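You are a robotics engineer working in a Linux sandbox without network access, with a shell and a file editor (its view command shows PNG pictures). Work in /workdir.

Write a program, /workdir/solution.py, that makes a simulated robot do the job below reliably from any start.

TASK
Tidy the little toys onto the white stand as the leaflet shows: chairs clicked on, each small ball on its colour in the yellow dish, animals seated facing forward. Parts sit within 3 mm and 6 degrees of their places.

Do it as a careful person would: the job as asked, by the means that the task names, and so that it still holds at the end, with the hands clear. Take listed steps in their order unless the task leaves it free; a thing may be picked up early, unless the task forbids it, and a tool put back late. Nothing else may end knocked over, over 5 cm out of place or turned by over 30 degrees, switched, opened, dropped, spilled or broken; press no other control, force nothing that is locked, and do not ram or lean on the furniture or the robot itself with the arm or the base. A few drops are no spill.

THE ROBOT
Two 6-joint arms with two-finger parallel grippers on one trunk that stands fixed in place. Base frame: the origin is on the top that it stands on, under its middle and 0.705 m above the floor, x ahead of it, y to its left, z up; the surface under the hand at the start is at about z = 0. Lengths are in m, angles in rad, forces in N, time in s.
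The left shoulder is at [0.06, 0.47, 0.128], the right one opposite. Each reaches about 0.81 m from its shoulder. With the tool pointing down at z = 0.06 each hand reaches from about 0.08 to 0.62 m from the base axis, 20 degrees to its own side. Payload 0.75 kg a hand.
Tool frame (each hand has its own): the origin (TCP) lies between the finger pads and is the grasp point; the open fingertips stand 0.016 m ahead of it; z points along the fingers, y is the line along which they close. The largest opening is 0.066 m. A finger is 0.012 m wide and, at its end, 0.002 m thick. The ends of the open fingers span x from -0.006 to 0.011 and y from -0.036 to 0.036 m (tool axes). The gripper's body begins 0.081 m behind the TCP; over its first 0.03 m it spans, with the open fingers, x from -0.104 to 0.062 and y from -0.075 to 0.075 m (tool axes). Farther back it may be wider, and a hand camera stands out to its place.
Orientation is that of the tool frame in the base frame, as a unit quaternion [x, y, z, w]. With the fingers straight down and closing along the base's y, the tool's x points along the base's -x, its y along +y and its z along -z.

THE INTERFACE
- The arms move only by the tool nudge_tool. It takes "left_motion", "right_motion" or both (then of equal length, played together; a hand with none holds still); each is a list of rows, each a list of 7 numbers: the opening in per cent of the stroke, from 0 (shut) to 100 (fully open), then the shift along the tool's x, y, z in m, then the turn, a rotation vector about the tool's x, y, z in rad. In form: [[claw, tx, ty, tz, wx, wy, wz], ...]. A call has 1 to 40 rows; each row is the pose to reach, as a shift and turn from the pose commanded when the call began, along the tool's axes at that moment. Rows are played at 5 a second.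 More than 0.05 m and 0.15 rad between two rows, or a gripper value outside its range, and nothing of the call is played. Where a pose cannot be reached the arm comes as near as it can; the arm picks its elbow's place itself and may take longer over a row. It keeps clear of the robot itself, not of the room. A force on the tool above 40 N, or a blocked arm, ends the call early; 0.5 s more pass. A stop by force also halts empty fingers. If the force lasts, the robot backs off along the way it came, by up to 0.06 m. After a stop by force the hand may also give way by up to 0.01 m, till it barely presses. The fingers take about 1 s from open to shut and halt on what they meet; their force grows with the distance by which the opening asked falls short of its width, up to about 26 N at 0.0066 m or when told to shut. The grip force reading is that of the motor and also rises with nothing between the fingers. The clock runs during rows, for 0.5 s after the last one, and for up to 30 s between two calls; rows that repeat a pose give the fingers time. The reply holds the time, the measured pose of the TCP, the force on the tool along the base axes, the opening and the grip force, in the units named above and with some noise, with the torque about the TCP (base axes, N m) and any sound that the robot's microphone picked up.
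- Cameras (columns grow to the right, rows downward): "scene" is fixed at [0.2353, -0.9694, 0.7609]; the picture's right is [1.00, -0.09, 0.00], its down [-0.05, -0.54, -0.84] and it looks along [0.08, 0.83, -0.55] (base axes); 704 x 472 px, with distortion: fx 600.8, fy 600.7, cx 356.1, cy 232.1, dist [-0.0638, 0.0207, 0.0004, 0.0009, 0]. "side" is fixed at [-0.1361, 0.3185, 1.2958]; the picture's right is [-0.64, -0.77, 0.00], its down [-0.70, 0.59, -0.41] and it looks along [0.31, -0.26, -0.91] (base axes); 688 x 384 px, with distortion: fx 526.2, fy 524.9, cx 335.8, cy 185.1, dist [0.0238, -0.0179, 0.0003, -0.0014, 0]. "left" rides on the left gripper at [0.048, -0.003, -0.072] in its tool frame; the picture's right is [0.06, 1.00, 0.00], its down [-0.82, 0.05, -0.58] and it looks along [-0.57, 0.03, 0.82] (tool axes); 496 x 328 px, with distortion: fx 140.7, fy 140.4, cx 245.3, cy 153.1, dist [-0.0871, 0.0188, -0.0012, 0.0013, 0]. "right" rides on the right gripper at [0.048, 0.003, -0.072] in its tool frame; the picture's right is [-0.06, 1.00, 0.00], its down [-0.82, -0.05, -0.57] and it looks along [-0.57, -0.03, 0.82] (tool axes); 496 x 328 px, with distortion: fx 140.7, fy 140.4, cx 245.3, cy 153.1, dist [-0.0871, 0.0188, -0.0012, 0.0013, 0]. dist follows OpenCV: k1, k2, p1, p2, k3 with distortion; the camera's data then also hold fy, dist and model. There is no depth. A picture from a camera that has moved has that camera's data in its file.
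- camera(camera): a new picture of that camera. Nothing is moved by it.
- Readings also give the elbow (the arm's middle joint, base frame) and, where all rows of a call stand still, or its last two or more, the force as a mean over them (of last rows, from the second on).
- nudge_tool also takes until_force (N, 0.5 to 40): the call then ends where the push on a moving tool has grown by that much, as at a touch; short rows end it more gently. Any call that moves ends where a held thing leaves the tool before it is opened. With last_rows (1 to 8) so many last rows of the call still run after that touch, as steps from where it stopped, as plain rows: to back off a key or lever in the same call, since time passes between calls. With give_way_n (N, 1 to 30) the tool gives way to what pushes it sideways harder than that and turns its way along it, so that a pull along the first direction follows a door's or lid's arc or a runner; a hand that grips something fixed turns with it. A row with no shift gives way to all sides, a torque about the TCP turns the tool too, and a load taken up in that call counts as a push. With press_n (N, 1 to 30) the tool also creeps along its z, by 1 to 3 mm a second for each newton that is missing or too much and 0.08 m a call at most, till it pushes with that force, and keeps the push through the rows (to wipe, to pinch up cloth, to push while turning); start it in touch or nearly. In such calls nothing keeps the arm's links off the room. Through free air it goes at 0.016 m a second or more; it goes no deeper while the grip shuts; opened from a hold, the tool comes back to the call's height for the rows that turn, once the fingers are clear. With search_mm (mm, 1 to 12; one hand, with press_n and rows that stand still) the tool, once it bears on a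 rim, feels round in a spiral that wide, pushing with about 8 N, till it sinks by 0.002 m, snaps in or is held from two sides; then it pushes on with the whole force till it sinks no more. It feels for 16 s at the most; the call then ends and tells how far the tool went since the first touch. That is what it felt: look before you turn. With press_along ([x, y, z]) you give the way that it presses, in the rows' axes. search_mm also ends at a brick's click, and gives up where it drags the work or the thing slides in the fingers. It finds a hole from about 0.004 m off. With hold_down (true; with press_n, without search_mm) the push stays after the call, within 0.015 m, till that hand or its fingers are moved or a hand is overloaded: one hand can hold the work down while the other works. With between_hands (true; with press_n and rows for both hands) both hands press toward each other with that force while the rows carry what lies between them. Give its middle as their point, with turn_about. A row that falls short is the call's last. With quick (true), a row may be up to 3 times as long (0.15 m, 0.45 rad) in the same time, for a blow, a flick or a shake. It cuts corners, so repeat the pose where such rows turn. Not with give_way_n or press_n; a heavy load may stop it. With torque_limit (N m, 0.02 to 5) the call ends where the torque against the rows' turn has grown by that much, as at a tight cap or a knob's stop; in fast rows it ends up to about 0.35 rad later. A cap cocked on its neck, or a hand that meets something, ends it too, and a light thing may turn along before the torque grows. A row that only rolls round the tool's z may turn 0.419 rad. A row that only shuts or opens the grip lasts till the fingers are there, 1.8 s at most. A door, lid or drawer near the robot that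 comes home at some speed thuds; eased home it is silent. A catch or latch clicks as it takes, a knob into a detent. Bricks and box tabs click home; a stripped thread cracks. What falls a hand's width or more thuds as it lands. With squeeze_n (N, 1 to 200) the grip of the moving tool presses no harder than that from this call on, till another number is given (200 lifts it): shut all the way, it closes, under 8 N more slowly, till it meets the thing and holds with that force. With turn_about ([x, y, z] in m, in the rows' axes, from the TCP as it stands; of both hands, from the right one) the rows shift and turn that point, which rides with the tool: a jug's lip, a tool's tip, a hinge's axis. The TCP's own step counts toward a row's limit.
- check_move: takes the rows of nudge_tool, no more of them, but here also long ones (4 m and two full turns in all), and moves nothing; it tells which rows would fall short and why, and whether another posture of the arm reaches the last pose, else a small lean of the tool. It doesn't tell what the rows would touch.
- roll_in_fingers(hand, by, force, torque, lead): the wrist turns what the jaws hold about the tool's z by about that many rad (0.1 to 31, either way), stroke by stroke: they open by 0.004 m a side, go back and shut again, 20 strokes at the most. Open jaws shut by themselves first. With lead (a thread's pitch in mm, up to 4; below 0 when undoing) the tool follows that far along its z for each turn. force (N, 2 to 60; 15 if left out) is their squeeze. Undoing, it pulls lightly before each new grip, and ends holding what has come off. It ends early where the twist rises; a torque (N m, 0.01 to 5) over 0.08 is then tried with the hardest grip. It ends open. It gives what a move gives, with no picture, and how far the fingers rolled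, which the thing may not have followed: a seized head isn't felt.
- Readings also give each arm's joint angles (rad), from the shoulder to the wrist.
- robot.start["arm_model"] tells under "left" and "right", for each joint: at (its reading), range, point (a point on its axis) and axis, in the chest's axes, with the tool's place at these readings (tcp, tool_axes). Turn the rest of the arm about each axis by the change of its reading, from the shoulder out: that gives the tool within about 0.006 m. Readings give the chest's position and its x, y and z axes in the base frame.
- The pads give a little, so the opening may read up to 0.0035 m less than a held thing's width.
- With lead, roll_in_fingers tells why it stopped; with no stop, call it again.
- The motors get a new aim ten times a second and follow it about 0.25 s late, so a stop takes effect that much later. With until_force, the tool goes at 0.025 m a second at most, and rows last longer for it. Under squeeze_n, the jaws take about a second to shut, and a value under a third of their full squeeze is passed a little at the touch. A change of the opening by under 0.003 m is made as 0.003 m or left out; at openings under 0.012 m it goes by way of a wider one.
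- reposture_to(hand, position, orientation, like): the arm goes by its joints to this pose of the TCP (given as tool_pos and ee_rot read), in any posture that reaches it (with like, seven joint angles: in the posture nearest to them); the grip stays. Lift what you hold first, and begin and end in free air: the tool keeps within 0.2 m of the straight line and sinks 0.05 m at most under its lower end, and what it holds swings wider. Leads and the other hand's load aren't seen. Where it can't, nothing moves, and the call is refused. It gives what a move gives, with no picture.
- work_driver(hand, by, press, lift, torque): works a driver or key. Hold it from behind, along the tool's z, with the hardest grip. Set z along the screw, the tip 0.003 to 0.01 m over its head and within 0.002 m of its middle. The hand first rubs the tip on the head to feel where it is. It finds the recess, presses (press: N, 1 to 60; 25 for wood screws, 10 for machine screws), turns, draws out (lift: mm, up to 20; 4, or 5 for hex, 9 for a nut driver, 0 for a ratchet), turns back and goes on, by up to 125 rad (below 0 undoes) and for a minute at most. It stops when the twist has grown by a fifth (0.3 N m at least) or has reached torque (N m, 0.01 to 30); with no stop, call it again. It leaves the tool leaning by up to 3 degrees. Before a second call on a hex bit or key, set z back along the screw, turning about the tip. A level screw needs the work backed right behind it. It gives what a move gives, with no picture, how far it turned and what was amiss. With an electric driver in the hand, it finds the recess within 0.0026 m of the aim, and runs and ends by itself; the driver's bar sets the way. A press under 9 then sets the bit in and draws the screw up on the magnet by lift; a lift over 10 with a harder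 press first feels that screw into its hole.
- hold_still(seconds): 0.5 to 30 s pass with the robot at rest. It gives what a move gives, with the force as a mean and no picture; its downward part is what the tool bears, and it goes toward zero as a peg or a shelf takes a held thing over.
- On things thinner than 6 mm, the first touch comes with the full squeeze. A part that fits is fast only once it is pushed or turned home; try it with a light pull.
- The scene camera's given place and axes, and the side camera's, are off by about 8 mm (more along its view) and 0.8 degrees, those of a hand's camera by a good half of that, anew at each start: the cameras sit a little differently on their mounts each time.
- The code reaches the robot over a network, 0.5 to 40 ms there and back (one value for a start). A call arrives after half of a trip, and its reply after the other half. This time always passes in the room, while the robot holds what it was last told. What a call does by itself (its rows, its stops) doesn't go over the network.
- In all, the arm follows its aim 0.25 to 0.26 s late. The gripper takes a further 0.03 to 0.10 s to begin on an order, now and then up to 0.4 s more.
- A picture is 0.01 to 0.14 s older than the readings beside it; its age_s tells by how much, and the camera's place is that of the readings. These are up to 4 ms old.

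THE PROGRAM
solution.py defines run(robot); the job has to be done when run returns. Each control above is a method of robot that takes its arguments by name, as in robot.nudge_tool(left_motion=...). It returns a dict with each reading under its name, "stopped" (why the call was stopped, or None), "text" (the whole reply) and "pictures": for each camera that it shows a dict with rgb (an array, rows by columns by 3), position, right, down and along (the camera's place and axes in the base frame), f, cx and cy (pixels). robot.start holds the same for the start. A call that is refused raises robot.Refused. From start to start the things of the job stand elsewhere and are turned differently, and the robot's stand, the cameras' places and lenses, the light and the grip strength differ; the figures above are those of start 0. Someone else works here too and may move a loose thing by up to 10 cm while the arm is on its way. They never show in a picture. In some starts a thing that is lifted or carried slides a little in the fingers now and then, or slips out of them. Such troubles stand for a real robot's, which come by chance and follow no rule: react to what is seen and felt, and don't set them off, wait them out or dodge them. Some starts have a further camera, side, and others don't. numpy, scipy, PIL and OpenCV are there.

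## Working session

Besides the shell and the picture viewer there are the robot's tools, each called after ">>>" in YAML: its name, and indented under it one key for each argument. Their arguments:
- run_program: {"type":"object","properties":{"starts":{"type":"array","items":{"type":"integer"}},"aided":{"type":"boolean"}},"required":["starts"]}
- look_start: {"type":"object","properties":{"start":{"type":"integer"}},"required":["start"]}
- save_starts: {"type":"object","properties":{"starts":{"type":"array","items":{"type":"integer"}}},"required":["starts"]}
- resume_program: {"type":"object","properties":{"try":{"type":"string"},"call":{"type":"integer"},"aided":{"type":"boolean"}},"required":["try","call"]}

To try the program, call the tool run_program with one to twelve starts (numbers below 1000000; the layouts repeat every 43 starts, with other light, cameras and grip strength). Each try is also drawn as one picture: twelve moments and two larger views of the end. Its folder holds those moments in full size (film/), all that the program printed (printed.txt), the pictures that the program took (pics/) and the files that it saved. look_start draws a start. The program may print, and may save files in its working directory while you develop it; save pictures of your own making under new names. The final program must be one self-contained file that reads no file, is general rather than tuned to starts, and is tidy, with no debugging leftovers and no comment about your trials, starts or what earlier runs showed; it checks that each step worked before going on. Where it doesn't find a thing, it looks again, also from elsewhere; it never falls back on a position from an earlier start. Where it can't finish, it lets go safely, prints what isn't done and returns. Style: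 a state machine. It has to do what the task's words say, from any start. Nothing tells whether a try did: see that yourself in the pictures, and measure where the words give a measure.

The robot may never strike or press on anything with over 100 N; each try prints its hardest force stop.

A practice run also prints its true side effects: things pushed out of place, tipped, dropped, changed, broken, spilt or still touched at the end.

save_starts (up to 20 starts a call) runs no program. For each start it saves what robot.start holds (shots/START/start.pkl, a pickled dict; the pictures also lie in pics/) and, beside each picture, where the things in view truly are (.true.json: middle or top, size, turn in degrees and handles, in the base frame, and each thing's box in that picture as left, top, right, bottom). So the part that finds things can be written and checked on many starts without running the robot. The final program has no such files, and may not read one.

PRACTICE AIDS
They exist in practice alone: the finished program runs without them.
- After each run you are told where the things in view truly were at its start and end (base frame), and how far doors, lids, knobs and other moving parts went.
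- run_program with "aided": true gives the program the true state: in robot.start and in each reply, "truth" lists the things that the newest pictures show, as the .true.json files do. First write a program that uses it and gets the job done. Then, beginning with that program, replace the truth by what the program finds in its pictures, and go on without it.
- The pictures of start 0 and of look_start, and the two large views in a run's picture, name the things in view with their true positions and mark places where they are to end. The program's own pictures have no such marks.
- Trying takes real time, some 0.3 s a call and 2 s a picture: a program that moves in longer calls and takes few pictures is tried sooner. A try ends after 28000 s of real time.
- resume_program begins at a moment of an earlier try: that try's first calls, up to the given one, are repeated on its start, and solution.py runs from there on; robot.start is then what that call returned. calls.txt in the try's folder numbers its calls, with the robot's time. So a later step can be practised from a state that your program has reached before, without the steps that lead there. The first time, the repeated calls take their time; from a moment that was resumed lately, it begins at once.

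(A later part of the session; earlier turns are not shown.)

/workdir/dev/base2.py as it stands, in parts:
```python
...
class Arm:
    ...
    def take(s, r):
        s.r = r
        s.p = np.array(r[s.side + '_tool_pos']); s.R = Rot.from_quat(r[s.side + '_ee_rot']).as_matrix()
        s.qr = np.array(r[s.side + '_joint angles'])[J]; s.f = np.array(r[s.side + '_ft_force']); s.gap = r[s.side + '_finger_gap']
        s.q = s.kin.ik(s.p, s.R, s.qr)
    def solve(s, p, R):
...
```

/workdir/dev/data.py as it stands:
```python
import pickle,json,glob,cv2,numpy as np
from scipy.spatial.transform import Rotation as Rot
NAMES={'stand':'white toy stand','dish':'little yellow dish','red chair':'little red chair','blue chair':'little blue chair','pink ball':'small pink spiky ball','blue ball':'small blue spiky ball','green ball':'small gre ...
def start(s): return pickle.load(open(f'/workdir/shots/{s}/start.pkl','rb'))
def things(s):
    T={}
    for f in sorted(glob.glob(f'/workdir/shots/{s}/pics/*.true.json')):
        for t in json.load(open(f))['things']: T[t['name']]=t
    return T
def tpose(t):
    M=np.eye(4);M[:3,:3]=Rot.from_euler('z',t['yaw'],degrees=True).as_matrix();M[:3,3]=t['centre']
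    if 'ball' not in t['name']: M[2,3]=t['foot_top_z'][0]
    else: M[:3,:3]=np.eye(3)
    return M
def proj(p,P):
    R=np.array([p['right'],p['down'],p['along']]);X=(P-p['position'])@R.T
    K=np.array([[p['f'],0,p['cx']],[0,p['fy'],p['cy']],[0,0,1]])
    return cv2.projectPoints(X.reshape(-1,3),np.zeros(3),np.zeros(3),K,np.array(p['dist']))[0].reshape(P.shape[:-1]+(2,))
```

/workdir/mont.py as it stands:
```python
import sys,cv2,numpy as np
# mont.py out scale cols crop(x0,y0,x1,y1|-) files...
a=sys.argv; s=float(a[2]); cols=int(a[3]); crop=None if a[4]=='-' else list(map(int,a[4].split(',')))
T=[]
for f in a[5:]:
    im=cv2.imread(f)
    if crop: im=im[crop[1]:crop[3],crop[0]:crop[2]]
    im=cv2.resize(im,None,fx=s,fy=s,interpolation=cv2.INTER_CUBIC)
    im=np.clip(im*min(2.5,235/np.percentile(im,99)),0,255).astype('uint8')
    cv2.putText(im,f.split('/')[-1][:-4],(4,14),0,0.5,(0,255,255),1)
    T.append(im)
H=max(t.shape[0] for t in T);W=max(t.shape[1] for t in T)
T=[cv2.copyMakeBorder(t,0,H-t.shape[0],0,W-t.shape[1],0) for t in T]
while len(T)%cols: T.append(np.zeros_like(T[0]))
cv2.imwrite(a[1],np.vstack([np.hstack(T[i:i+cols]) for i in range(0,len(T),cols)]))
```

View /workdir/v/a.png

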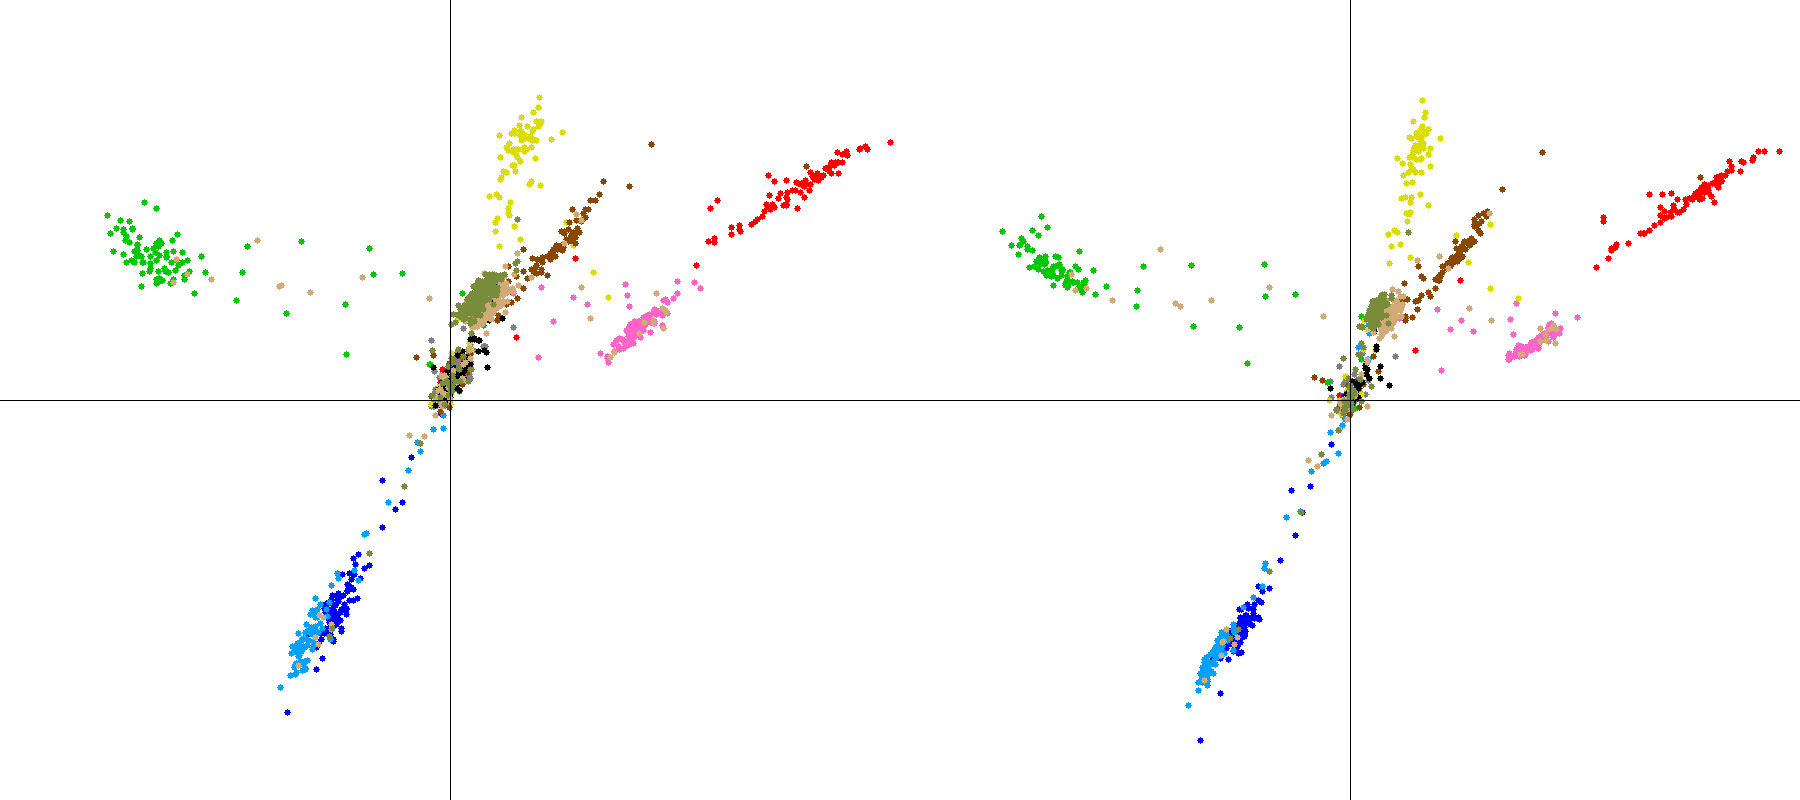

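```bash
mkdir -p /workdir/src && cd /workdir && cat > src/a_geometry.py <<'E'
import cv2
import numpy as np
from scipy.spatial import ConvexHull
from scipy.spatial.transform import Rotation

MM = 1e-3
DEG = np.pi / 180
UP = np.array([0.0, 0.0, 1.0])
norm = np.linalg.norm


# ---------------------------------------------------------------- geometry

def turn(vector):
    """Rotation matrix of a rotation vector."""
    return cv2.Rodrigues(np.array(vector, float))[0]


def turn_of(matrix):
    """Rotation vector of a rotation matrix."""
    return Rotation.from_matrix(matrix[:3, :3]).as_rotvec()


def pose(position=(0, 0, 0), rotation=None, yaw=0.0):
    result = np.eye(4)
    result[:3, :3] = turn(UP * yaw) if rotation is None else rotation
    result[:3, 3] = position
    return result


def inverse(frame):
    return pose(-frame[:3, :3].T @ frame[:3, 3], frame[:3, :3].T)


def apply(frame, points):
    return np.asarray(points) @ frame[:3, :3].T + frame[:3, 3]


def moved(frame, step):
    """The frame shifted by step[:3] and turned about its own origin by step[3:]."""
    return pose(frame[:3, 3] + step[:3], turn(step[3:]) @ frame[:3, :3])


def shifted(frame, shift):
    return pose(frame[:3, 3] + shift, frame[:3, :3])


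def offset(frame, reference):
    """The step that moves the reference onto the frame."""
    return np.r_[frame[:3, 3] - reference[:3, 3], turn_of(frame[:3, :3] @ reference[:3, :3].T)]


def yaw_of(frame):
    return np.arctan2(frame[1, 0] - frame[0, 1], frame[0, 0] + frame[1, 1])


def tilt_of(frame):
    return np.arccos(np.clip(frame[2, 2], -1, 1))


def wrap(angle):
    return (angle + np.pi) % (2 * np.pi) - np.pi


def unit(vectors):
    return vectors / (norm(vectors, axis=-1, keepdims=True) + 1e-12)


def spread(shift, height, tilt, yaw):
    """Information matrix of a pose from its standard deviations (mm and degrees)."""
    return np.diag(np.array([shift * MM, shift * MM, height * MM, tilt * DEG, tilt * DEG, yaw * DEG]) ** -2.0)
E
cat > src/b_shape.py <<'E'


# ---------------------------------------------------------------- solid models

# Each colour is a stroke in the chromaticity plane: both ends and the width.
COLOURS = {
    "white": (0.0, -0.005, 0.015, 0.03, 0.02),
    "wood": (0.04, 0.115, 0.07, 0.17, 0.022),
    "brown": (0.135, 0.19, 0.25, 0.34, 0.026),
    "yellow": (0.07, 0.27, 0.12, 0.47, 0.032),
    "red": (0.38, 0.21, 0.68, 0.39, 0.04),
    "pink": (0.2, 0.045, 0.37, 0.12, 0.032),
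    "blue": (-0.09, -0.18, -0.26, -0.48, 0.045),
    "green": (-0.25, 0.12, -0.55, 0.26, 0.055),
}
COLOUR = {name: index for index, name in enumerate([*COLOURS, "black", "any"])}
BLACK, ANY = COLOUR["black"], COLOUR["any"]
FACES = 64


def arc(radius, z, at=(0, 0), half=180.0, count=120):
    """Points on a level circle, up to `half` degrees to both sides of the y axis."""
    angle = np.linspace(-half, half, count) * DEG
    return np.c_[at[0] + radius * np.sin(angle), at[1] + radius * np.cos(angle), np.full(count, z)]


class Shape:
    """A union of coloured convex solids, with the edges that a picture can show. Built in mm."""

    def __init__(self):
        self.solids, self.colours, self.curves, self.ovals, self.drums, self.corners = [], [], [], [], [], []

    def _add(self, colour, corners, centre=None, matrix=None, planes=()):
        planes = np.array(planes, float).reshape(-1, 4) * [1, 1, 1, MM]
        self.solids.append((centre, matrix, planes))
        self.colours.append(COLOUR[colour])
        self.corners.append(np.array(corners) * MM)

    def oval(self, colour, centre, radii, rotation=(0, 0, 0), weight=1.0):
        axes = Rotation.from_euler("xyz", rotation, degrees=True).as_matrix() * radii
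        sphere = np.vstack([arc(np.cos(lat), np.sin(lat), count=9)[:-1] for lat in np.linspace(-1.3, 1.3, 5)])
        centre, matrix = np.array(centre) * MM, np.linalg.inv(axes * MM)
        self._add(colour, sphere @ axes.T + centre / MM, centre, matrix)
        if weight:
            self.ovals.append((centre, matrix, axes * MM, weight))

    def drum(self, colour, radius, low, high, at=(0, 0), planes=(), sides=True, half=180.0):
        """An upright cylinder, cut by further planes (normal and distance)."""
        corners = np.vstack([arc(radius, z, at, half, 17) for z in (low, high)])
        self._add(colour, corners, np.array([*at, 0.0]) * MM, np.diag([1, 1, 0]) / (radius * MM),
                  [(0, 0, 1, high), (0, 0, -1, -low), *planes])
        if sides:
            self.drums.append(np.array([*at, radius, low, high]) * MM)

    def hull(self, colour, corners):
        planes = ConvexHull(corners).equations * [1, 1, 1, -1]
        self._add(colour, corners, planes=planes[np.unique(planes.round(3), axis=0, return_index=True)[1]])

    def edge(self, points, weight=1.0):
        points = np.array(points, float) * MM
        self.curves.append((points, unit(np.gradient(points, axis=0)), np.full(len(points), weight)))

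    def line(self, start, end, count=20, weight=1.0):
        self.edge(np.linspace(start, end, count), weight)

    def done(self):
        self.points = np.vstack(self.corners)
        self.middle = (self.points.min(0) + self.points.max(0)) / 2
        self.radius = norm(self.points - self.middle, axis=1).max() + 2 * MM
        self.colours = np.array(self.colours)
        return self

    def cast(self, eye, rays):
        """Distance to, and number of, the first face that each ray meets."""
        depth, face = np.full(len(rays), np.inf), np.full(len(rays), -1)
        to_middle = self.middle - eye
        close = np.flatnonzero(to_middle @ to_middle - np.maximum(rays @ to_middle, 0) ** 2 < self.radius ** 2)
        rays, nearest, found = rays[close], depth[close], face[close]
        for index, (centre, matrix, planes) in enumerate(self.solids if len(close) else ()):
            enter, leave, side = np.zeros(len(rays)), np.full(len(rays), np.inf), 0
            if matrix is not None:
                origin, along = matrix @ (eye - centre), rays @ matrix.T
                a, b = np.einsum("ij,ij->i", along, along) + 1e-12, along @ origin
                square = b * b - a * (origin @ origin - 1)
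                root = np.sqrt(np.maximum(square, 0))
                enter, leave = (-b - root) / a, np.where(square > 0, (-b + root) / a, -np.inf)
            if len(planes):
                slope = planes[:, :3] @ rays.T + 1e-12
                cross = (planes[:, 3] - planes[:, :3] @ eye)[:, None] / slope
                fronts = np.where(slope < 0, cross, -np.inf)
                front = fronts.max(0)
                side = np.where(front > enter, fronts.argmax(0) + 1, 0)
                enter, leave = np.maximum(enter, front), np.minimum(leave, np.where(slope > 0, cross, np.inf).min(0))
            hit = (enter < leave) & (enter > 0) & (enter < nearest)
            nearest, found = np.where(hit, enter, nearest), np.where(hit, index * FACES + side, found)
        depth[close], face[close] = nearest, found
        return depth, face

    def contour(self, eye):
        """Points, tangents and weights of all edges and outlines, hidden ones too, as seen from the eye."""
        curves = list(self.curves)
        angle = np.linspace(0, 2 * np.pi, 90, endpoint=False)[:, None]
        for centre, matrix, axes, weight in self.ovals:
            sight = matrix @ (eye - centre)
            far = max(norm(sight), 1.001)
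            across = unit(np.cross(sight, (0.31, 0.53, 0.79)))
            other = np.cross(sight / far, across)
            ring = np.sqrt(1 - far ** -2) * (np.cos(angle) * across + np.sin(angle) * other) + sight / far ** 2
            tangent = np.cos(angle) * other - np.sin(angle) * across
            curves.append((ring @ axes.T + centre, unit(tangent @ axes.T), np.full(len(ring), weight)))
        for x, y, radius, low, high in self.drums:
            bearing = np.arctan2(eye[1] - y, eye[0] - x)
            wide = np.arccos(min(1.0, radius / (np.hypot(eye[0] - x, eye[1] - y) + 1e-9)))
            for angle in (bearing - wide, bearing + wide):
                foot = np.array([x + radius * np.cos(angle), y + radius * np.sin(angle), 0])
                curves.append((foot + np.linspace(low, high, 16)[:, None] * UP, np.tile(UP, (16, 1)), np.ones(16)))
        return [np.concatenate(column) for column in zip(*curves)]
E
cat > src/d_vision.py <<'E'


# ---------------------------------------------------------------- pictures

def chromaticity(rgb):
    total = rgb.sum(-1) + 3.0
    return (rgb[..., 0] - rgb[..., 1]) / total, ((rgb[..., 0] + rgb[..., 1]) / 2 - rgb[..., 2]) / total, total / 3


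def colour_fit(name, a, b, blur=0.0):
    """Density of a colour at the chromaticity (a, b)."""
    a0, b0, a1, b1, width = COLOURS[name]
    length = np.hypot(a1 - a0, b1 - b0)
    along = np.clip(((a - a0) * (a1 - a0) + (b - b0) * (b1 - b0)) / length ** 2, 0, 1)
    variance = width ** 2 + blur ** 2
    miss = ((a - a0 - along * (a1 - a0)) ** 2 + (b - b0 - along * (b1 - b0)) ** 2) / variance
    return (1 + miss / 8) ** -5 / (6.3 * variance + 2.5 * np.sqrt(variance) * length)


def white_balanced(rgb):
    """The picture with the gains that bring its whites and its wood to their known colours."""
    sample = cv2.resize(rgb, (62, 41), interpolation=cv2.INTER_AREA).reshape(-1, 3)
    sample = sample[sample.sum(1) > np.percentile(sample.sum(1), 45)]
    red, blue = [grid.ravel() for grid in np.meshgrid(np.linspace(-0.2, 0.14, 18), np.linspace(-0.16, 0.3, 24))]
    gains = np.exp(np.c_[red, 0 * red, blue]).astype(np.float32)
    a, b, _ = chromaticity(sample[None] * gains[:, None])
    score = np.log(colour_fit("white", a, b + 0.01) + colour_fit("wood", a, b) + 5).mean(1)
    return rgb * gains[np.argmax(score - 2 * red ** 2 - 2 * (blue - 0.05) ** 2)]


class View:
    """A picture with its lens, the camera's pose and the chance of each colour at each pixel."""

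    def __init__(self, picture, frame=None):
        rgb = white_balanced(picture["rgb"].astype(np.float32))
        self.size = np.array(rgb.shape[1::-1])
        self.focal = np.array([picture["f"], picture.get("fy", picture["f"])])
        self.centre = np.array([picture["cx"], picture["cy"]])
        self.dist = np.array(picture.get("dist", np.zeros(5)), float)
        axes = Rotation.from_matrix(np.c_[picture["right"], picture["down"], picture["along"]]).as_matrix()
        self.frame = pose(picture["position"], axes) if frame is None else frame
        a, b, level = chromaticity(cv2.GaussianBlur(rgb, (0, 0), 0.6))
        bright = np.percentile(level, 97)
        self.ycc = cv2.cvtColor(rgb / bright, cv2.COLOR_RGB2YCrCb) * np.float32([1, 2.2, 2.2])
        chance = np.stack([colour_fit(name, a, b, 0.7 / level) for name in COLOURS], -1)
        dark = 1 / (1 + np.exp(np.clip((level / bright - 0.27) / 0.04, -30, 30)))
        black = chance[..., 0] * dark
        chance[..., 0] -= black
        chance = np.dstack([chance, black, np.full_like(black, 0.3)])
        self.chance = (chance / chance.sum(-1, keepdims=True)).astype(np.float32)

    def _distort(self, xy):
        k1, k2, p1, p2, k3 = self.dist
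        x, y = xy[..., 0], xy[..., 1]
        r2 = x * x + y * y
        gain = 1 + r2 * (k1 + r2 * (k2 + r2 * k3))
        return np.stack([x * gain + 2 * p1 * x * y + p2 * (r2 + 2 * x * x),
                         y * gain + p1 * (r2 + 2 * y * y) + 2 * p2 * x * y], -1)

    def project(self, points):
        local = (points - self.frame[:3, 3]) @ self.frame[:3, :3]
        limit = 1.3 * self.size.max() / self.focal[0] / 2
        xy = np.clip(local[..., :2] / np.maximum(local[..., 2:], 1e-4), -limit, limit)
        return self._distort(xy) * self.focal + self.centre

    def rays(self, pixels):
        seen = (np.asarray(pixels, float) - self.centre) / self.focal
        xy = seen.copy()
        for _ in range(8):
            xy += 0.9 * (seen - self._distort(xy))
        return unit(np.c_[xy, np.ones(len(xy))]) @ self.frame[:3, :3].T

    def on_level(self, pixels, height):
        rays, eye = self.rays(pixels), self.frame[:3, 3]
        return eye + rays * ((height - eye[2]) / np.minimum(rays[:, 2:], -1e-3))

    def inside(self, pixels, margin=3):
        return ((pixels > margin) & (pixels < self.size - 1 - margin)).all(-1)

    def trace(self, pixels, things):
        """Depth, face, colour and number of the thing (shape and pose) that each pixel shows."""
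        rays, count = self.rays(pixels), len(pixels)
        depth, face = np.full(count, np.inf), np.full(count, -1)
        colour, owner = np.full(count, ANY), np.full(count, -1)
        for index, (shape, frame) in enumerate(things):
            far, part = shape.cast(apply(inverse(frame), self.frame[:3, 3]), rays @ frame[:3, :3])
            hit = far < depth
            depth[hit], face[hit], owner[hit] = far[hit], part[hit], index
            colour[hit] = shape.colours[part[hit] // FACES]
        return depth, face, colour, owner

    def chance_of(self, colours, pixels):
        """Chance of the given colours at the nearest pixels; zero for 'any'."""
        u, v = np.moveaxis(np.clip(np.rint(pixels), 0, self.size - 1).astype(int), -1, 0)
        return self.chance[v, u, colours] * (colours != ANY)


class Outline:
    """The visible edges of a shape in a view, with the colours to be expected on both sides."""

    def __init__(self, view, shape, frame, others=()):
        self.view = view
        eye = view.frame[:3, 3]
        self.points, self.tangents, self.weight = shape.contour(apply(inverse(frame), eye))
        self.index = np.arange(len(self.points))
        pixels, normals = self.place(frame)
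        steps = np.minimum(norm(np.diff(pixels, axis=0, prepend=pixels[:1]), axis=1), 1.5)
        keep = (np.diff(np.cumsum(steps) // 1.5, prepend=0) > 0) & view.inside(pixels)
        pixels, normals = pixels[keep], normals[keep]
        self._keep(keep)
        probes = pixels + np.array([-1.8, -0.5, 0.5, 1.8])[:, None, None] * normals
        depth, face, colour, owner = [column.reshape(4, -1) for column in
                                      view.trace(probes.reshape(-1, 2), [(shape, frame), *others])]
        distance = norm(apply(frame, self.points) - eye, axis=1)
        slack = 0.7 * MM + 1.2 * distance / view.focal[0]
        with np.errstate(invalid="ignore"):
            step = (face[1] != face[2]) | (owner[1] != owner[2]) | (abs(depth[1] - depth[2]) > 2 * slack)
        own = ((owner[1:3] == 0) & (abs(depth[1:3] - distance) < 6 * slack)).any(0)
        covered = ((owner > 0) & (depth < distance - 2 * slack)).any(0)
        visible = step & own & ~covered & (depth[1:3].max(0) > distance - slack)
        self.colours = colour[1:3]
        self.weight = self.weight * np.where((colour[0] == colour[1]) & (colour[2] == colour[3]), 1, 0.4)
        self.colours = self.colours[:, visible]
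        self._keep(visible)

    def _keep(self, keep):
        self.points, self.tangents = self.points[keep], self.tangents[keep]
        self.weight, self.index = self.weight[keep], self.index[keep]

    def place(self, frame):
        pixels = self.view.project(apply(frame, self.points))
        along = unit(self.view.project(apply(frame, self.points + 1e-4 * self.tangents)) - pixels)
        return pixels, along[:, ::-1] * [1, -1]

    def measure(self, frame, reach):
        """Looks along each normal for the edge: its pixel, the normal and the trust in it."""
        view, (pixels, normals) = self.view, self.place(frame)
        steps = np.arange(-reach - 3, reach + 3.1, 0.5)
        track = pixels[:, None] + steps[:, None] * normals[:, None]
        aside = 0.8 * normals[:, None, ::-1] * [1, -1]
        profile = sum(cv2.remap(view.ycc, (track + k * aside).astype(np.float32), None, cv2.INTER_CUBIC,
                                borderMode=cv2.BORDER_REPLICATE) for k in (-1, 0, 1)) / 3
        first, second = [view.chance_of(colour[:, None], track) for colour in self.colours]
        side = first - second
        side = side[:, :-2] + side[:, 1:-1] + side[:, 2:]
        drop = (side[:, 1:-9] - side[:, 9:-1]) / 3
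        slope = profile[:, 2:] - profile[:, :-2]
        jump = unit(profile[:, 2:-2][:, 6:] - profile[:, 2:-2][:, :-6])[:, 1:-1]
        before, here, after = [(slope[:, 4 + k:slope.shape[1] - 6 + k + 2 - 2][:, :jump.shape[1]] * jump).sum(-1)
                               for k in (0, 1, 2)]
        steps = steps[6:-6]
        contrast = here / (profile[:, 6:-6, 0] + 0.15)
        known = (drop > 0.3) & (self.colours[0] != self.colours[1])[:, None]
        plain = (abs(steps) <= 1.5) & (reach <= 2.5) & (drop > -0.3) & (contrast > 0.035)
        score = np.sqrt(np.maximum(contrast, 0)) * np.exp(-(steps / reach) ** 2 / 1.5)
        score *= ((here >= before) & (here > after)) * np.where(known, 0.5 + drop, 0.2 * plain)
        rows, best = np.arange(len(pixels)), score.argmax(1)
        before, here, after = before[rows, best], here[rows, best], after[rows, best]
        shift = steps[best] + np.clip(0.25 * (before - after) / (before - 2 * here + after - 1e-9), -0.3, 0.3)
        trust = (score[rows, best] > 0) * np.where(known[rows, best], 1, 0.35)
        return pixels + shift[:, None] * normals, normals, trust * np.minimum(1, contrast[rows, best] / 0.12)


class Fit:
    """A shape's pose fitted to its edges in one or more views, and how well it agrees with them."""

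    def __init__(self, views, shape, start, prior, others=(), reaches=(6, 4, 2.5, 2, 2), expected=None):
        self.frame, self.information = start, np.zeros((6, 6))
        self.count = self.support = 0.0
        expected = start if expected is None else expected
        for reach in reaches:
            outlines = [Outline(view, shape, self.frame, others) for view in views]
            outlines = [outline for outline in outlines if len(outline.points) > 3]
            if not outlines:
                self.count = self.support = 0.0
                return
            marks = [outline.measure(self.frame, reach) for outline in outlines]
            weight = np.concatenate([outline.weight * mark[2] for outline, mark in zip(outlines, marks)])
            for scale in (reach / 2, reach / 3, reach / 4, reach / 4):
                rows = [self._rows(outline, *mark[:2]) for outline, mark in zip(outlines, marks)]
                miss, slopes = [np.concatenate(column) for column in zip(*rows)]
                robust = weight / (1 + (miss / scale) ** 2 / 2) ** 2
                self.information = (slopes.T * robust) @ slopes / max(1.0, scale) ** 2
                pull = slopes.T @ (robust * miss) / max(1.0, scale) ** 2 - prior @ offset(self.frame, expected)
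                self.frame = moved(self.frame, np.linalg.solve(self.information + prior, pull))
        clear = np.concatenate([outline.weight * (outline.colours[0] != outline.colours[1]) for outline in outlines])
        self.count = robust.sum()
        self.support = (clear * (weight > 0) / (1 + (miss / 0.7) ** 4)).sum() / (clear.sum() + 3)

    def _rows(self, outline, marks, normals):
        points = apply(self.frame, outline.points)
        pixels = outline.view.project(points)
        slope = np.stack([((outline.view.project(points + 1e-5 * axis) - pixels) * normals).sum(1) / 1e-5
                          for axis in np.eye(3)], 1)
        return ((marks - pixels) * normals).sum(1), np.c_[slope, np.cross(points - self.frame[:3, 3], slope)]
E
cat > dev/lib.py <<'E'
import glob
for _f in sorted(glob.glob('/workdir/src/[a-y]*.py')):
    exec(compile(open(_f).read(), _f, 'exec'))
E
cat > dev/models.py <<'E'
from lib import *
def box(x,y,z0,z1,at=(0,0)): return [(at[0]+a*x,at[1]+b*y,z) for a in(-1,1) for b in(-1,1) for z in(z0,z1)]
P_STAND=dict(w=80,l=105,h=25,cx=42.5,cy=68,cr=22,dy=-35,dr=30,peg=7,pegh=37,dp=11,flat=7.5,dph=43,wb=80,lb=105,h2=24.5)
def stand(p):
    s=Shape();g=type('P',(),p)
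    s.hull('white',box(g.w,g.l,0,g.h2))
    c=np.array([(-g.w,-g.l),(g.w,-g.l),(g.w,g.l),(-g.w,g.l)])
    for a,b in zip(c,np.roll(c,1,0)):
        s.line((*(a*.97+b*.03),g.h2),(*(b*.97+a*.03),g.h2),110)
        k=np.array([g.wb/g.w,g.lb/g.l])
        s.line((*(k*(a*.97+b*.03)),0.3),(*(k*(b*.97+a*.03)),0.3),110,0.3)
    for col,at,r in(('red',(-g.cx,g.cy),g.cr),('blue',(g.cx,g.cy),g.cr),('yellow',(0,g.dy),g.dr)):
        s.drum(col,r,g.h-1,g.h,at,sides=False);s.edge(arc(r,g.h,at))
    for x in(-g.cx,g.cx):
        s.hull('wood',box(g.peg,g.peg,g.h,g.pegh,(x,g.cy)))
        c=np.array([(-1,-1),(1,-1),(1,1),(-1,1)])*g.peg+(x,g.cy)
        for a,b in zip(c,np.roll(c,1,0)):
            s.line((*(a*.85+b*.15),g.pegh),(*(b*.85+a*.15),g.pegh),10,.5);s.line((*a,g.h+1),(*a,g.pegh-1),8,.5)
            s.line((*(a*.85+b*.15),g.h),(*(b*.85+a*.15),g.h),10,.3)
    s.drum('wood',g.dp,g.h,g.dph,(0,g.dy),[(0,-1,0,g.flat-g.dy)])
    s.edge(arc(g.dp,g.dph,(0,g.dy),125,40),.5);s.line((-7,g.dy-g.flat,g.dph),(7,g.dy-g.flat,g.dph),10,.5)
    return s.done()
P_CHAIR=dict(r=28,seat=22,top=46,ri=23.5,half=75,rb=28,rt=28,rs=28,zb=0.5)
def chair(p,col):
    s=Shape();g=type('P',(),p)
    s.drum(col,g.r,0,g.seat)
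    cuts=np.linspace(-g.half,g.half,9)*DEG
    for a,b in zip(cuts,cuts[1:]):
        m=(a+b)/2
        s.drum(col,g.r,g.seat,g.top,planes=[(-np.sin(m),-np.cos(m),0,-g.ri*.993),(-np.cos(a-.002),np.sin(a-.002),0,0),(np.cos(b+.002),-np.sin(b+.002),0,0)],sides=a==cuts[0],half=g.half)
    s.edge(arc(g.rb,g.zb));s.edge(arc(g.rs,g.seat)*[1,-1,1]);s.edge(arc(g.rt,g.top,half=g.half-2,count=60));s.edge(arc(g.ri,g.top,half=g.half-2,count=60))
    for k in(-1,1):
        d=np.array([k*np.sin(g.half*DEG),np.cos(g.half*DEG)])
        for r in(g.ri,g.r): s.line((*(d*r),g.seat+1),(*(d*r),g.top-1))
        s.line((*(d*(g.ri+.8)),g.top),(*(d*(g.r-.8)),g.top),4)
    return s.done()
P_DISH=dict(floor=4,rf=51,rim=65,wave=2,wz=0,top=23.5,sr=33,so=14,si=11,sz=7,hub=14,hubz=16,hole=11.5,flat=8,phase=0,n=16,rb=52)
def dish(p):
    s=Shape();g=type('P',(),p)
    s.drum('yellow',g.rb,0,g.floor,sides=False)
    a=np.linspace(-np.pi,np.pi,289);w=abs(np.cos(g.n/2*a+g.phase*DEG))
    r=g.rim+g.wave*w;rim=np.c_[r*np.sin(a),r*np.cos(a),g.top+g.wz*w]
    s.edge(rim);s.edge(arc(g.rb,0.3,count=200),.5)
    N=int(g.n)
    for k in range(N):
        b=(k+np.linspace(-.5,.5,4))*2*np.pi/N-2*g.phase*DEG/N;w=abs(np.cos(g.n/2*b+g.phase*DEG));d=np.c_[np.sin(b),np.cos(b)]
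        top=np.c_[d*(g.rim+g.wave*w)[:,None],g.top+g.wz*w]
        s.hull('yellow',np.vstack([top,np.c_[d*(g.rim-3),g.top+0*w][[0,3]],np.c_[d*g.rb,0*w][[0,3]],np.c_[d*(g.rf-2),0*w+g.floor][[0,3]]]))
    for col,b in(('green',0),('blue',120),('pink',-120)):
        at=g.sr*np.array([np.sin(b*DEG),np.cos(b*DEG)])
        s.drum(col,g.so,g.floor,g.sz,at,sides=False);s.edge(arc(g.so,g.sz,at,count=70));s.edge(arc(g.so,g.floor,at,count=70))
    s.drum('yellow',g.hub,g.floor,g.hubz);s.edge(arc(g.hub,g.hubz,count=70),.6)
    s.drum('any',g.hole,g.hubz-1,g.hubz+.05,planes=[(0,-1,0,g.flat)],sides=False)
    s.edge(arc(g.hole,g.hubz,half=125,count=50),.6);s.line((-7,-g.flat,g.hubz),(7,-g.flat,g.hubz),12,.6)
    return s.done()
def animal(p,parts):
    s=Shape()
    for n,col,mirror in parts:
        v=[p.get(n+k,0) for k in('x','y','z','a','b','c','rx','ry','rz')]
        for k in((1,-1) if mirror else (1,)):
            s.oval(col,(k*v[0],v[1],v[2]),v[3:6],(v[6],k*v[7],k*v[8]))
    return s.done()
E
cat > dev/ba.py <<'E'
from models import *
import data,pickle
np.set_printoptions(precision=1,suppress=True,linewidth=190)
def draw(view,pic,items,sc=3,crop=True,marks=True):
    im=pic['rgb'][...,::-1].astype('float32');im=np.clip(im*235/np.percentile(im,99.5),0,255).astype('uint8')
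    im=cv2.resize(im,None,fx=sc,fy=sc,interpolation=cv2.INTER_CUBIC);allp=[]
    for k,(sh,fr) in enumerate(items):
        if not(sh.curves or sh.ovals):continue
        o=Outline(view,sh,fr,items[:k]+items[k+1:])
        if len(o.points)<3:continue
        px,_=o.place(fr);m,_,t=o.measure(fr,2)
        if k==0:allp=px
        for a,b,w in zip(px,m,t):
            cv2.circle(im,tuple(np.rint(((a+.5)*sc-.5)*4).astype(int)),3,(0,255,0) if w>0 and norm(a-b)<.7 else (255,0,255),-1,cv2.LINE_AA,2)
    if crop and len(allp):
        c=(allp.min(0)+allp.max(0))/2*sc;h=int(np.ptp(allp,axis=0).max()*sc/2*1.25)+6
        im=cv2.getRectSubPix(im,(2*h,2*h),(float(c[0]),float(c[1])))
    return im
def sheet(ims,path,cols,size=None):
    ims=[cv2.resize(i,size,interpolation=cv2.INTER_AREA if i.shape[0]>size[1] else cv2.INTER_CUBIC) if size else i for i in ims]
    while len(ims)%cols:ims.append(ims[0]*0)
    cv2.imwrite(path,np.vstack([np.hstack(ims[i:i+cols]) for i in range(0,len(ims),cols)]))
def adjust(obs,build,p,free,prior,iters=5,reaches=(2,2),sig=5.):
    """obs: dicts with view, frame, others, expected, arg. Joint fit of poses and shape parameters."""
    p=dict(p);p0=dict(p)
    for it in range(iters):
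        args={o.get('arg') for o in obs};mk=lambda q,a:build(q,a) if a else build(q)
        sh={a:mk(p,a) for a in args};shs={a:[mk({**p,k:p[k]+.05},a) for k in free] for a in args}
        H=np.eye(len(free))/sig**2;g=np.array([p0[k]-p[k] for k in free])/sig**2;ss=[]
        for o in obs:
            s=sh[o.get('arg')];v=o['view'];pr=o.get('prior',prior)
            f=Fit([v],s,o['frame'],pr,o.get('others',()),reaches,o.get('expected'));o['frame']=f.frame;o['fit']=f
            if f.support<.45:continue
            ol=Outline(v,s,f.frame,o.get('others',()));m,n,t=ol.measure(f.frame,2);miss,Jp=f._rows(ol,m,n)
            w=ol.weight*t/(1+(miss/.5)**2/2)**2;eye=apply(inverse(f.frame),v.frame[:3,3]);px=ol.place(f.frame)[0]
            Js=np.stack([((v.project(apply(f.frame,q.contour(eye)[0][ol.index]))-px)*n).sum(1)/.05 for q in shs[o.get('arg')]],1)
            A=(Jp.T*w)@Jp+pr;B=(Jp.T*w)@Js;gp=Jp.T@(w*miss)-pr@offset(f.frame,o.get('expected',f.frame))
            H+=(Js.T*w)@Js-B.T@np.linalg.solve(A,B);g+=Js.T@(w*miss)-B.T@np.linalg.solve(A,gp)
            ss.append((f.support,np.sqrt((w*miss**2).sum()/w.sum())))
        d=np.linalg.solve(H,g)
        for k,x in zip(free,d):p[k]+=float(np.clip(x*1.3,-2.5,2.5))
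        print(it,len(ss),'of',len(obs),np.mean(ss,0)*100,'step %.2f'%abs(d).max())
    sd=np.sqrt(np.diag(np.linalg.inv(H)))
    print(', '.join('%s=%.2f(%.2f)'%(k,p[k],s) for k,s in zip(free,sd)))
    return p
E
python3 mont.py v/a.png 3 1 - runs/005_start0/pics/090_left.png runs/005_start0/pics/092_left.png >/dev/null; python3 - <<'E'
import sys;sys.path.insert(0,'/workdir/dev')
from ba import *
import time
pal=np.array([(255,255,255),(120,170,210),(0,70,140),(0,230,230),(0,0,255),(200,100,255),(255,80,0),(0,200,0),(0,0,0),(128,128,128)],float)
ims=[]
for s,c in((6,'scene'),(22,'scene'),(0,'side'),(6,'right'),(30,'left'),(14,'right')):
    p=data.start(s)['pictures'][c];t=time.time();v=View(p);print(time.time()-t)
    ims+=[cv2.resize(p['rgb'][...,::-1],(496,328)),cv2.resize((v.chance@pal).astype('uint8'),(496,328))]
sheet(ims,'/workdir/v/a.png',4)
E
```

```text
0.09143638610839844
0.0792992115020752
0.0596013069152832
0.044557809829711914
0.04406285285949707
0.04252123832702637
```

View /workdir/v/a.png

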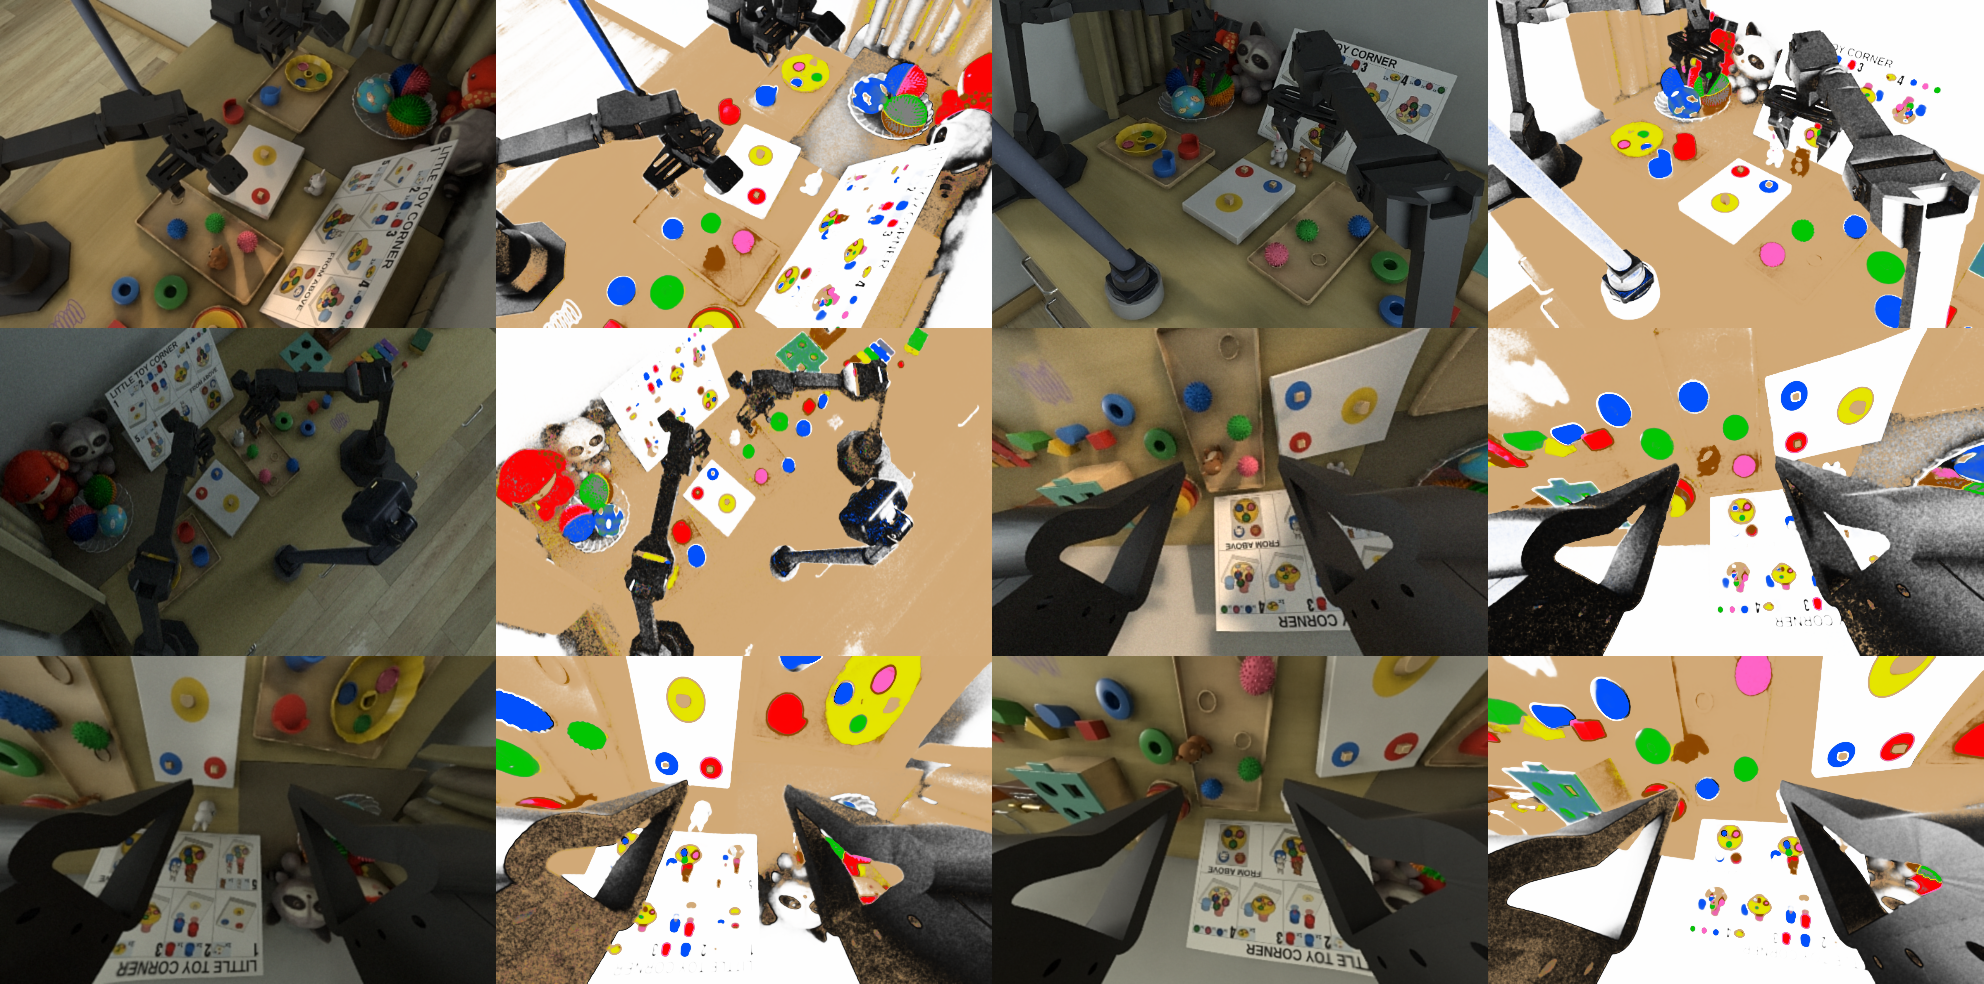

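```bash
cd /workdir && sed -i 's/        black = chance\[..., 0\] \* dark/        black = chance[..., :2].sum(-1) * dark/; s/        chance\[..., 0\] -= black/        chance[..., :2] *= 1 - dark[..., None]/' src/d_vision.py && python3 - <<'E'
import sys;sys.path.insert(0,'/workdir/dev')
from ba import *
acc={}
for side in('left','right'):
    A=0
    for s in range(43):
        st=data.start(s);p=st['pictures'][side]
        g=p['rgb'].astype('float32').mean(-1);A=A+g/np.percentile(g,97)
        if s<2:
            T=pose(st[side+'_tool_pos'],Rotation.from_quat(st[side+'_ee_rot']).as_matrix());v=View(p)
            print(side,np.round(inverse(T)@v.frame,4).tolist())
    acc[side]=A/43
p=cv2.imread('runs/005_start0/pics/092_left.png').astype('float32')
ims=[np.clip((acc['left']/1.0)**.6*255,0,255).astype('uint8')[100:].repeat(3,1).reshape(228,496,3),np.clip((p/150)**.6*255,0,255).astype('uint8')[100:]]
out=[]
for im in ims:
    im=cv2.resize(im,None,fx=4,fy=4,interpolation=cv2.INTER_CUBIC)
    for x in range(0,496,20):cv2.line(im,(x*4+2,0),(x*4+2,8),(0,0,255));cv2.putText(im,str(x),(x*4-8,20),0,.4,(0,0,255))
    for y in range(100,328,20):cv2.line(im,(0,(y-100)*4+2),(8,(y-100)*4+2),(0,0,255));cv2.putText(im,str(y),(10,(y-100)*4+6),0,.4,(0,0,255))
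    out.append(im)
cv2.imwrite('v/a.png',np.vstack(out))
E
```

```text
left [[0.058, -0.8152, -0.5763, 0.0495], [0.9983, 0.0479, 0.0328, -0.0028], [0.0008, -0.5772, 0.8166, -0.0704], [0.0, 0.0, 0.0, 1.0]]
left [[0.0605, -0.8168, -0.5738, 0.0479], [0.9982, 0.0492, 0.0351, -0.0015], [-0.0004, -0.5749, 0.8182, -0.0707], [0.0, 0.0, 0.0, 1.0]]
right [[-0.0596, -0.8166, -0.5741, 0.0491], [0.9982, -0.0485, -0.0347, 0.0022], [0.0005, -0.5751, 0.8181, -0.0728], [0.0, 0.0, 0.0, 1.0]]
right [[-0.0599, -0.8168, -0.5739, 0.0488], [0.9982, -0.048, -0.036, 0.0042], [0.0019, -0.575, 0.8182, -0.0726], [0.0, 0.0, 0.0, 1.0]]
```

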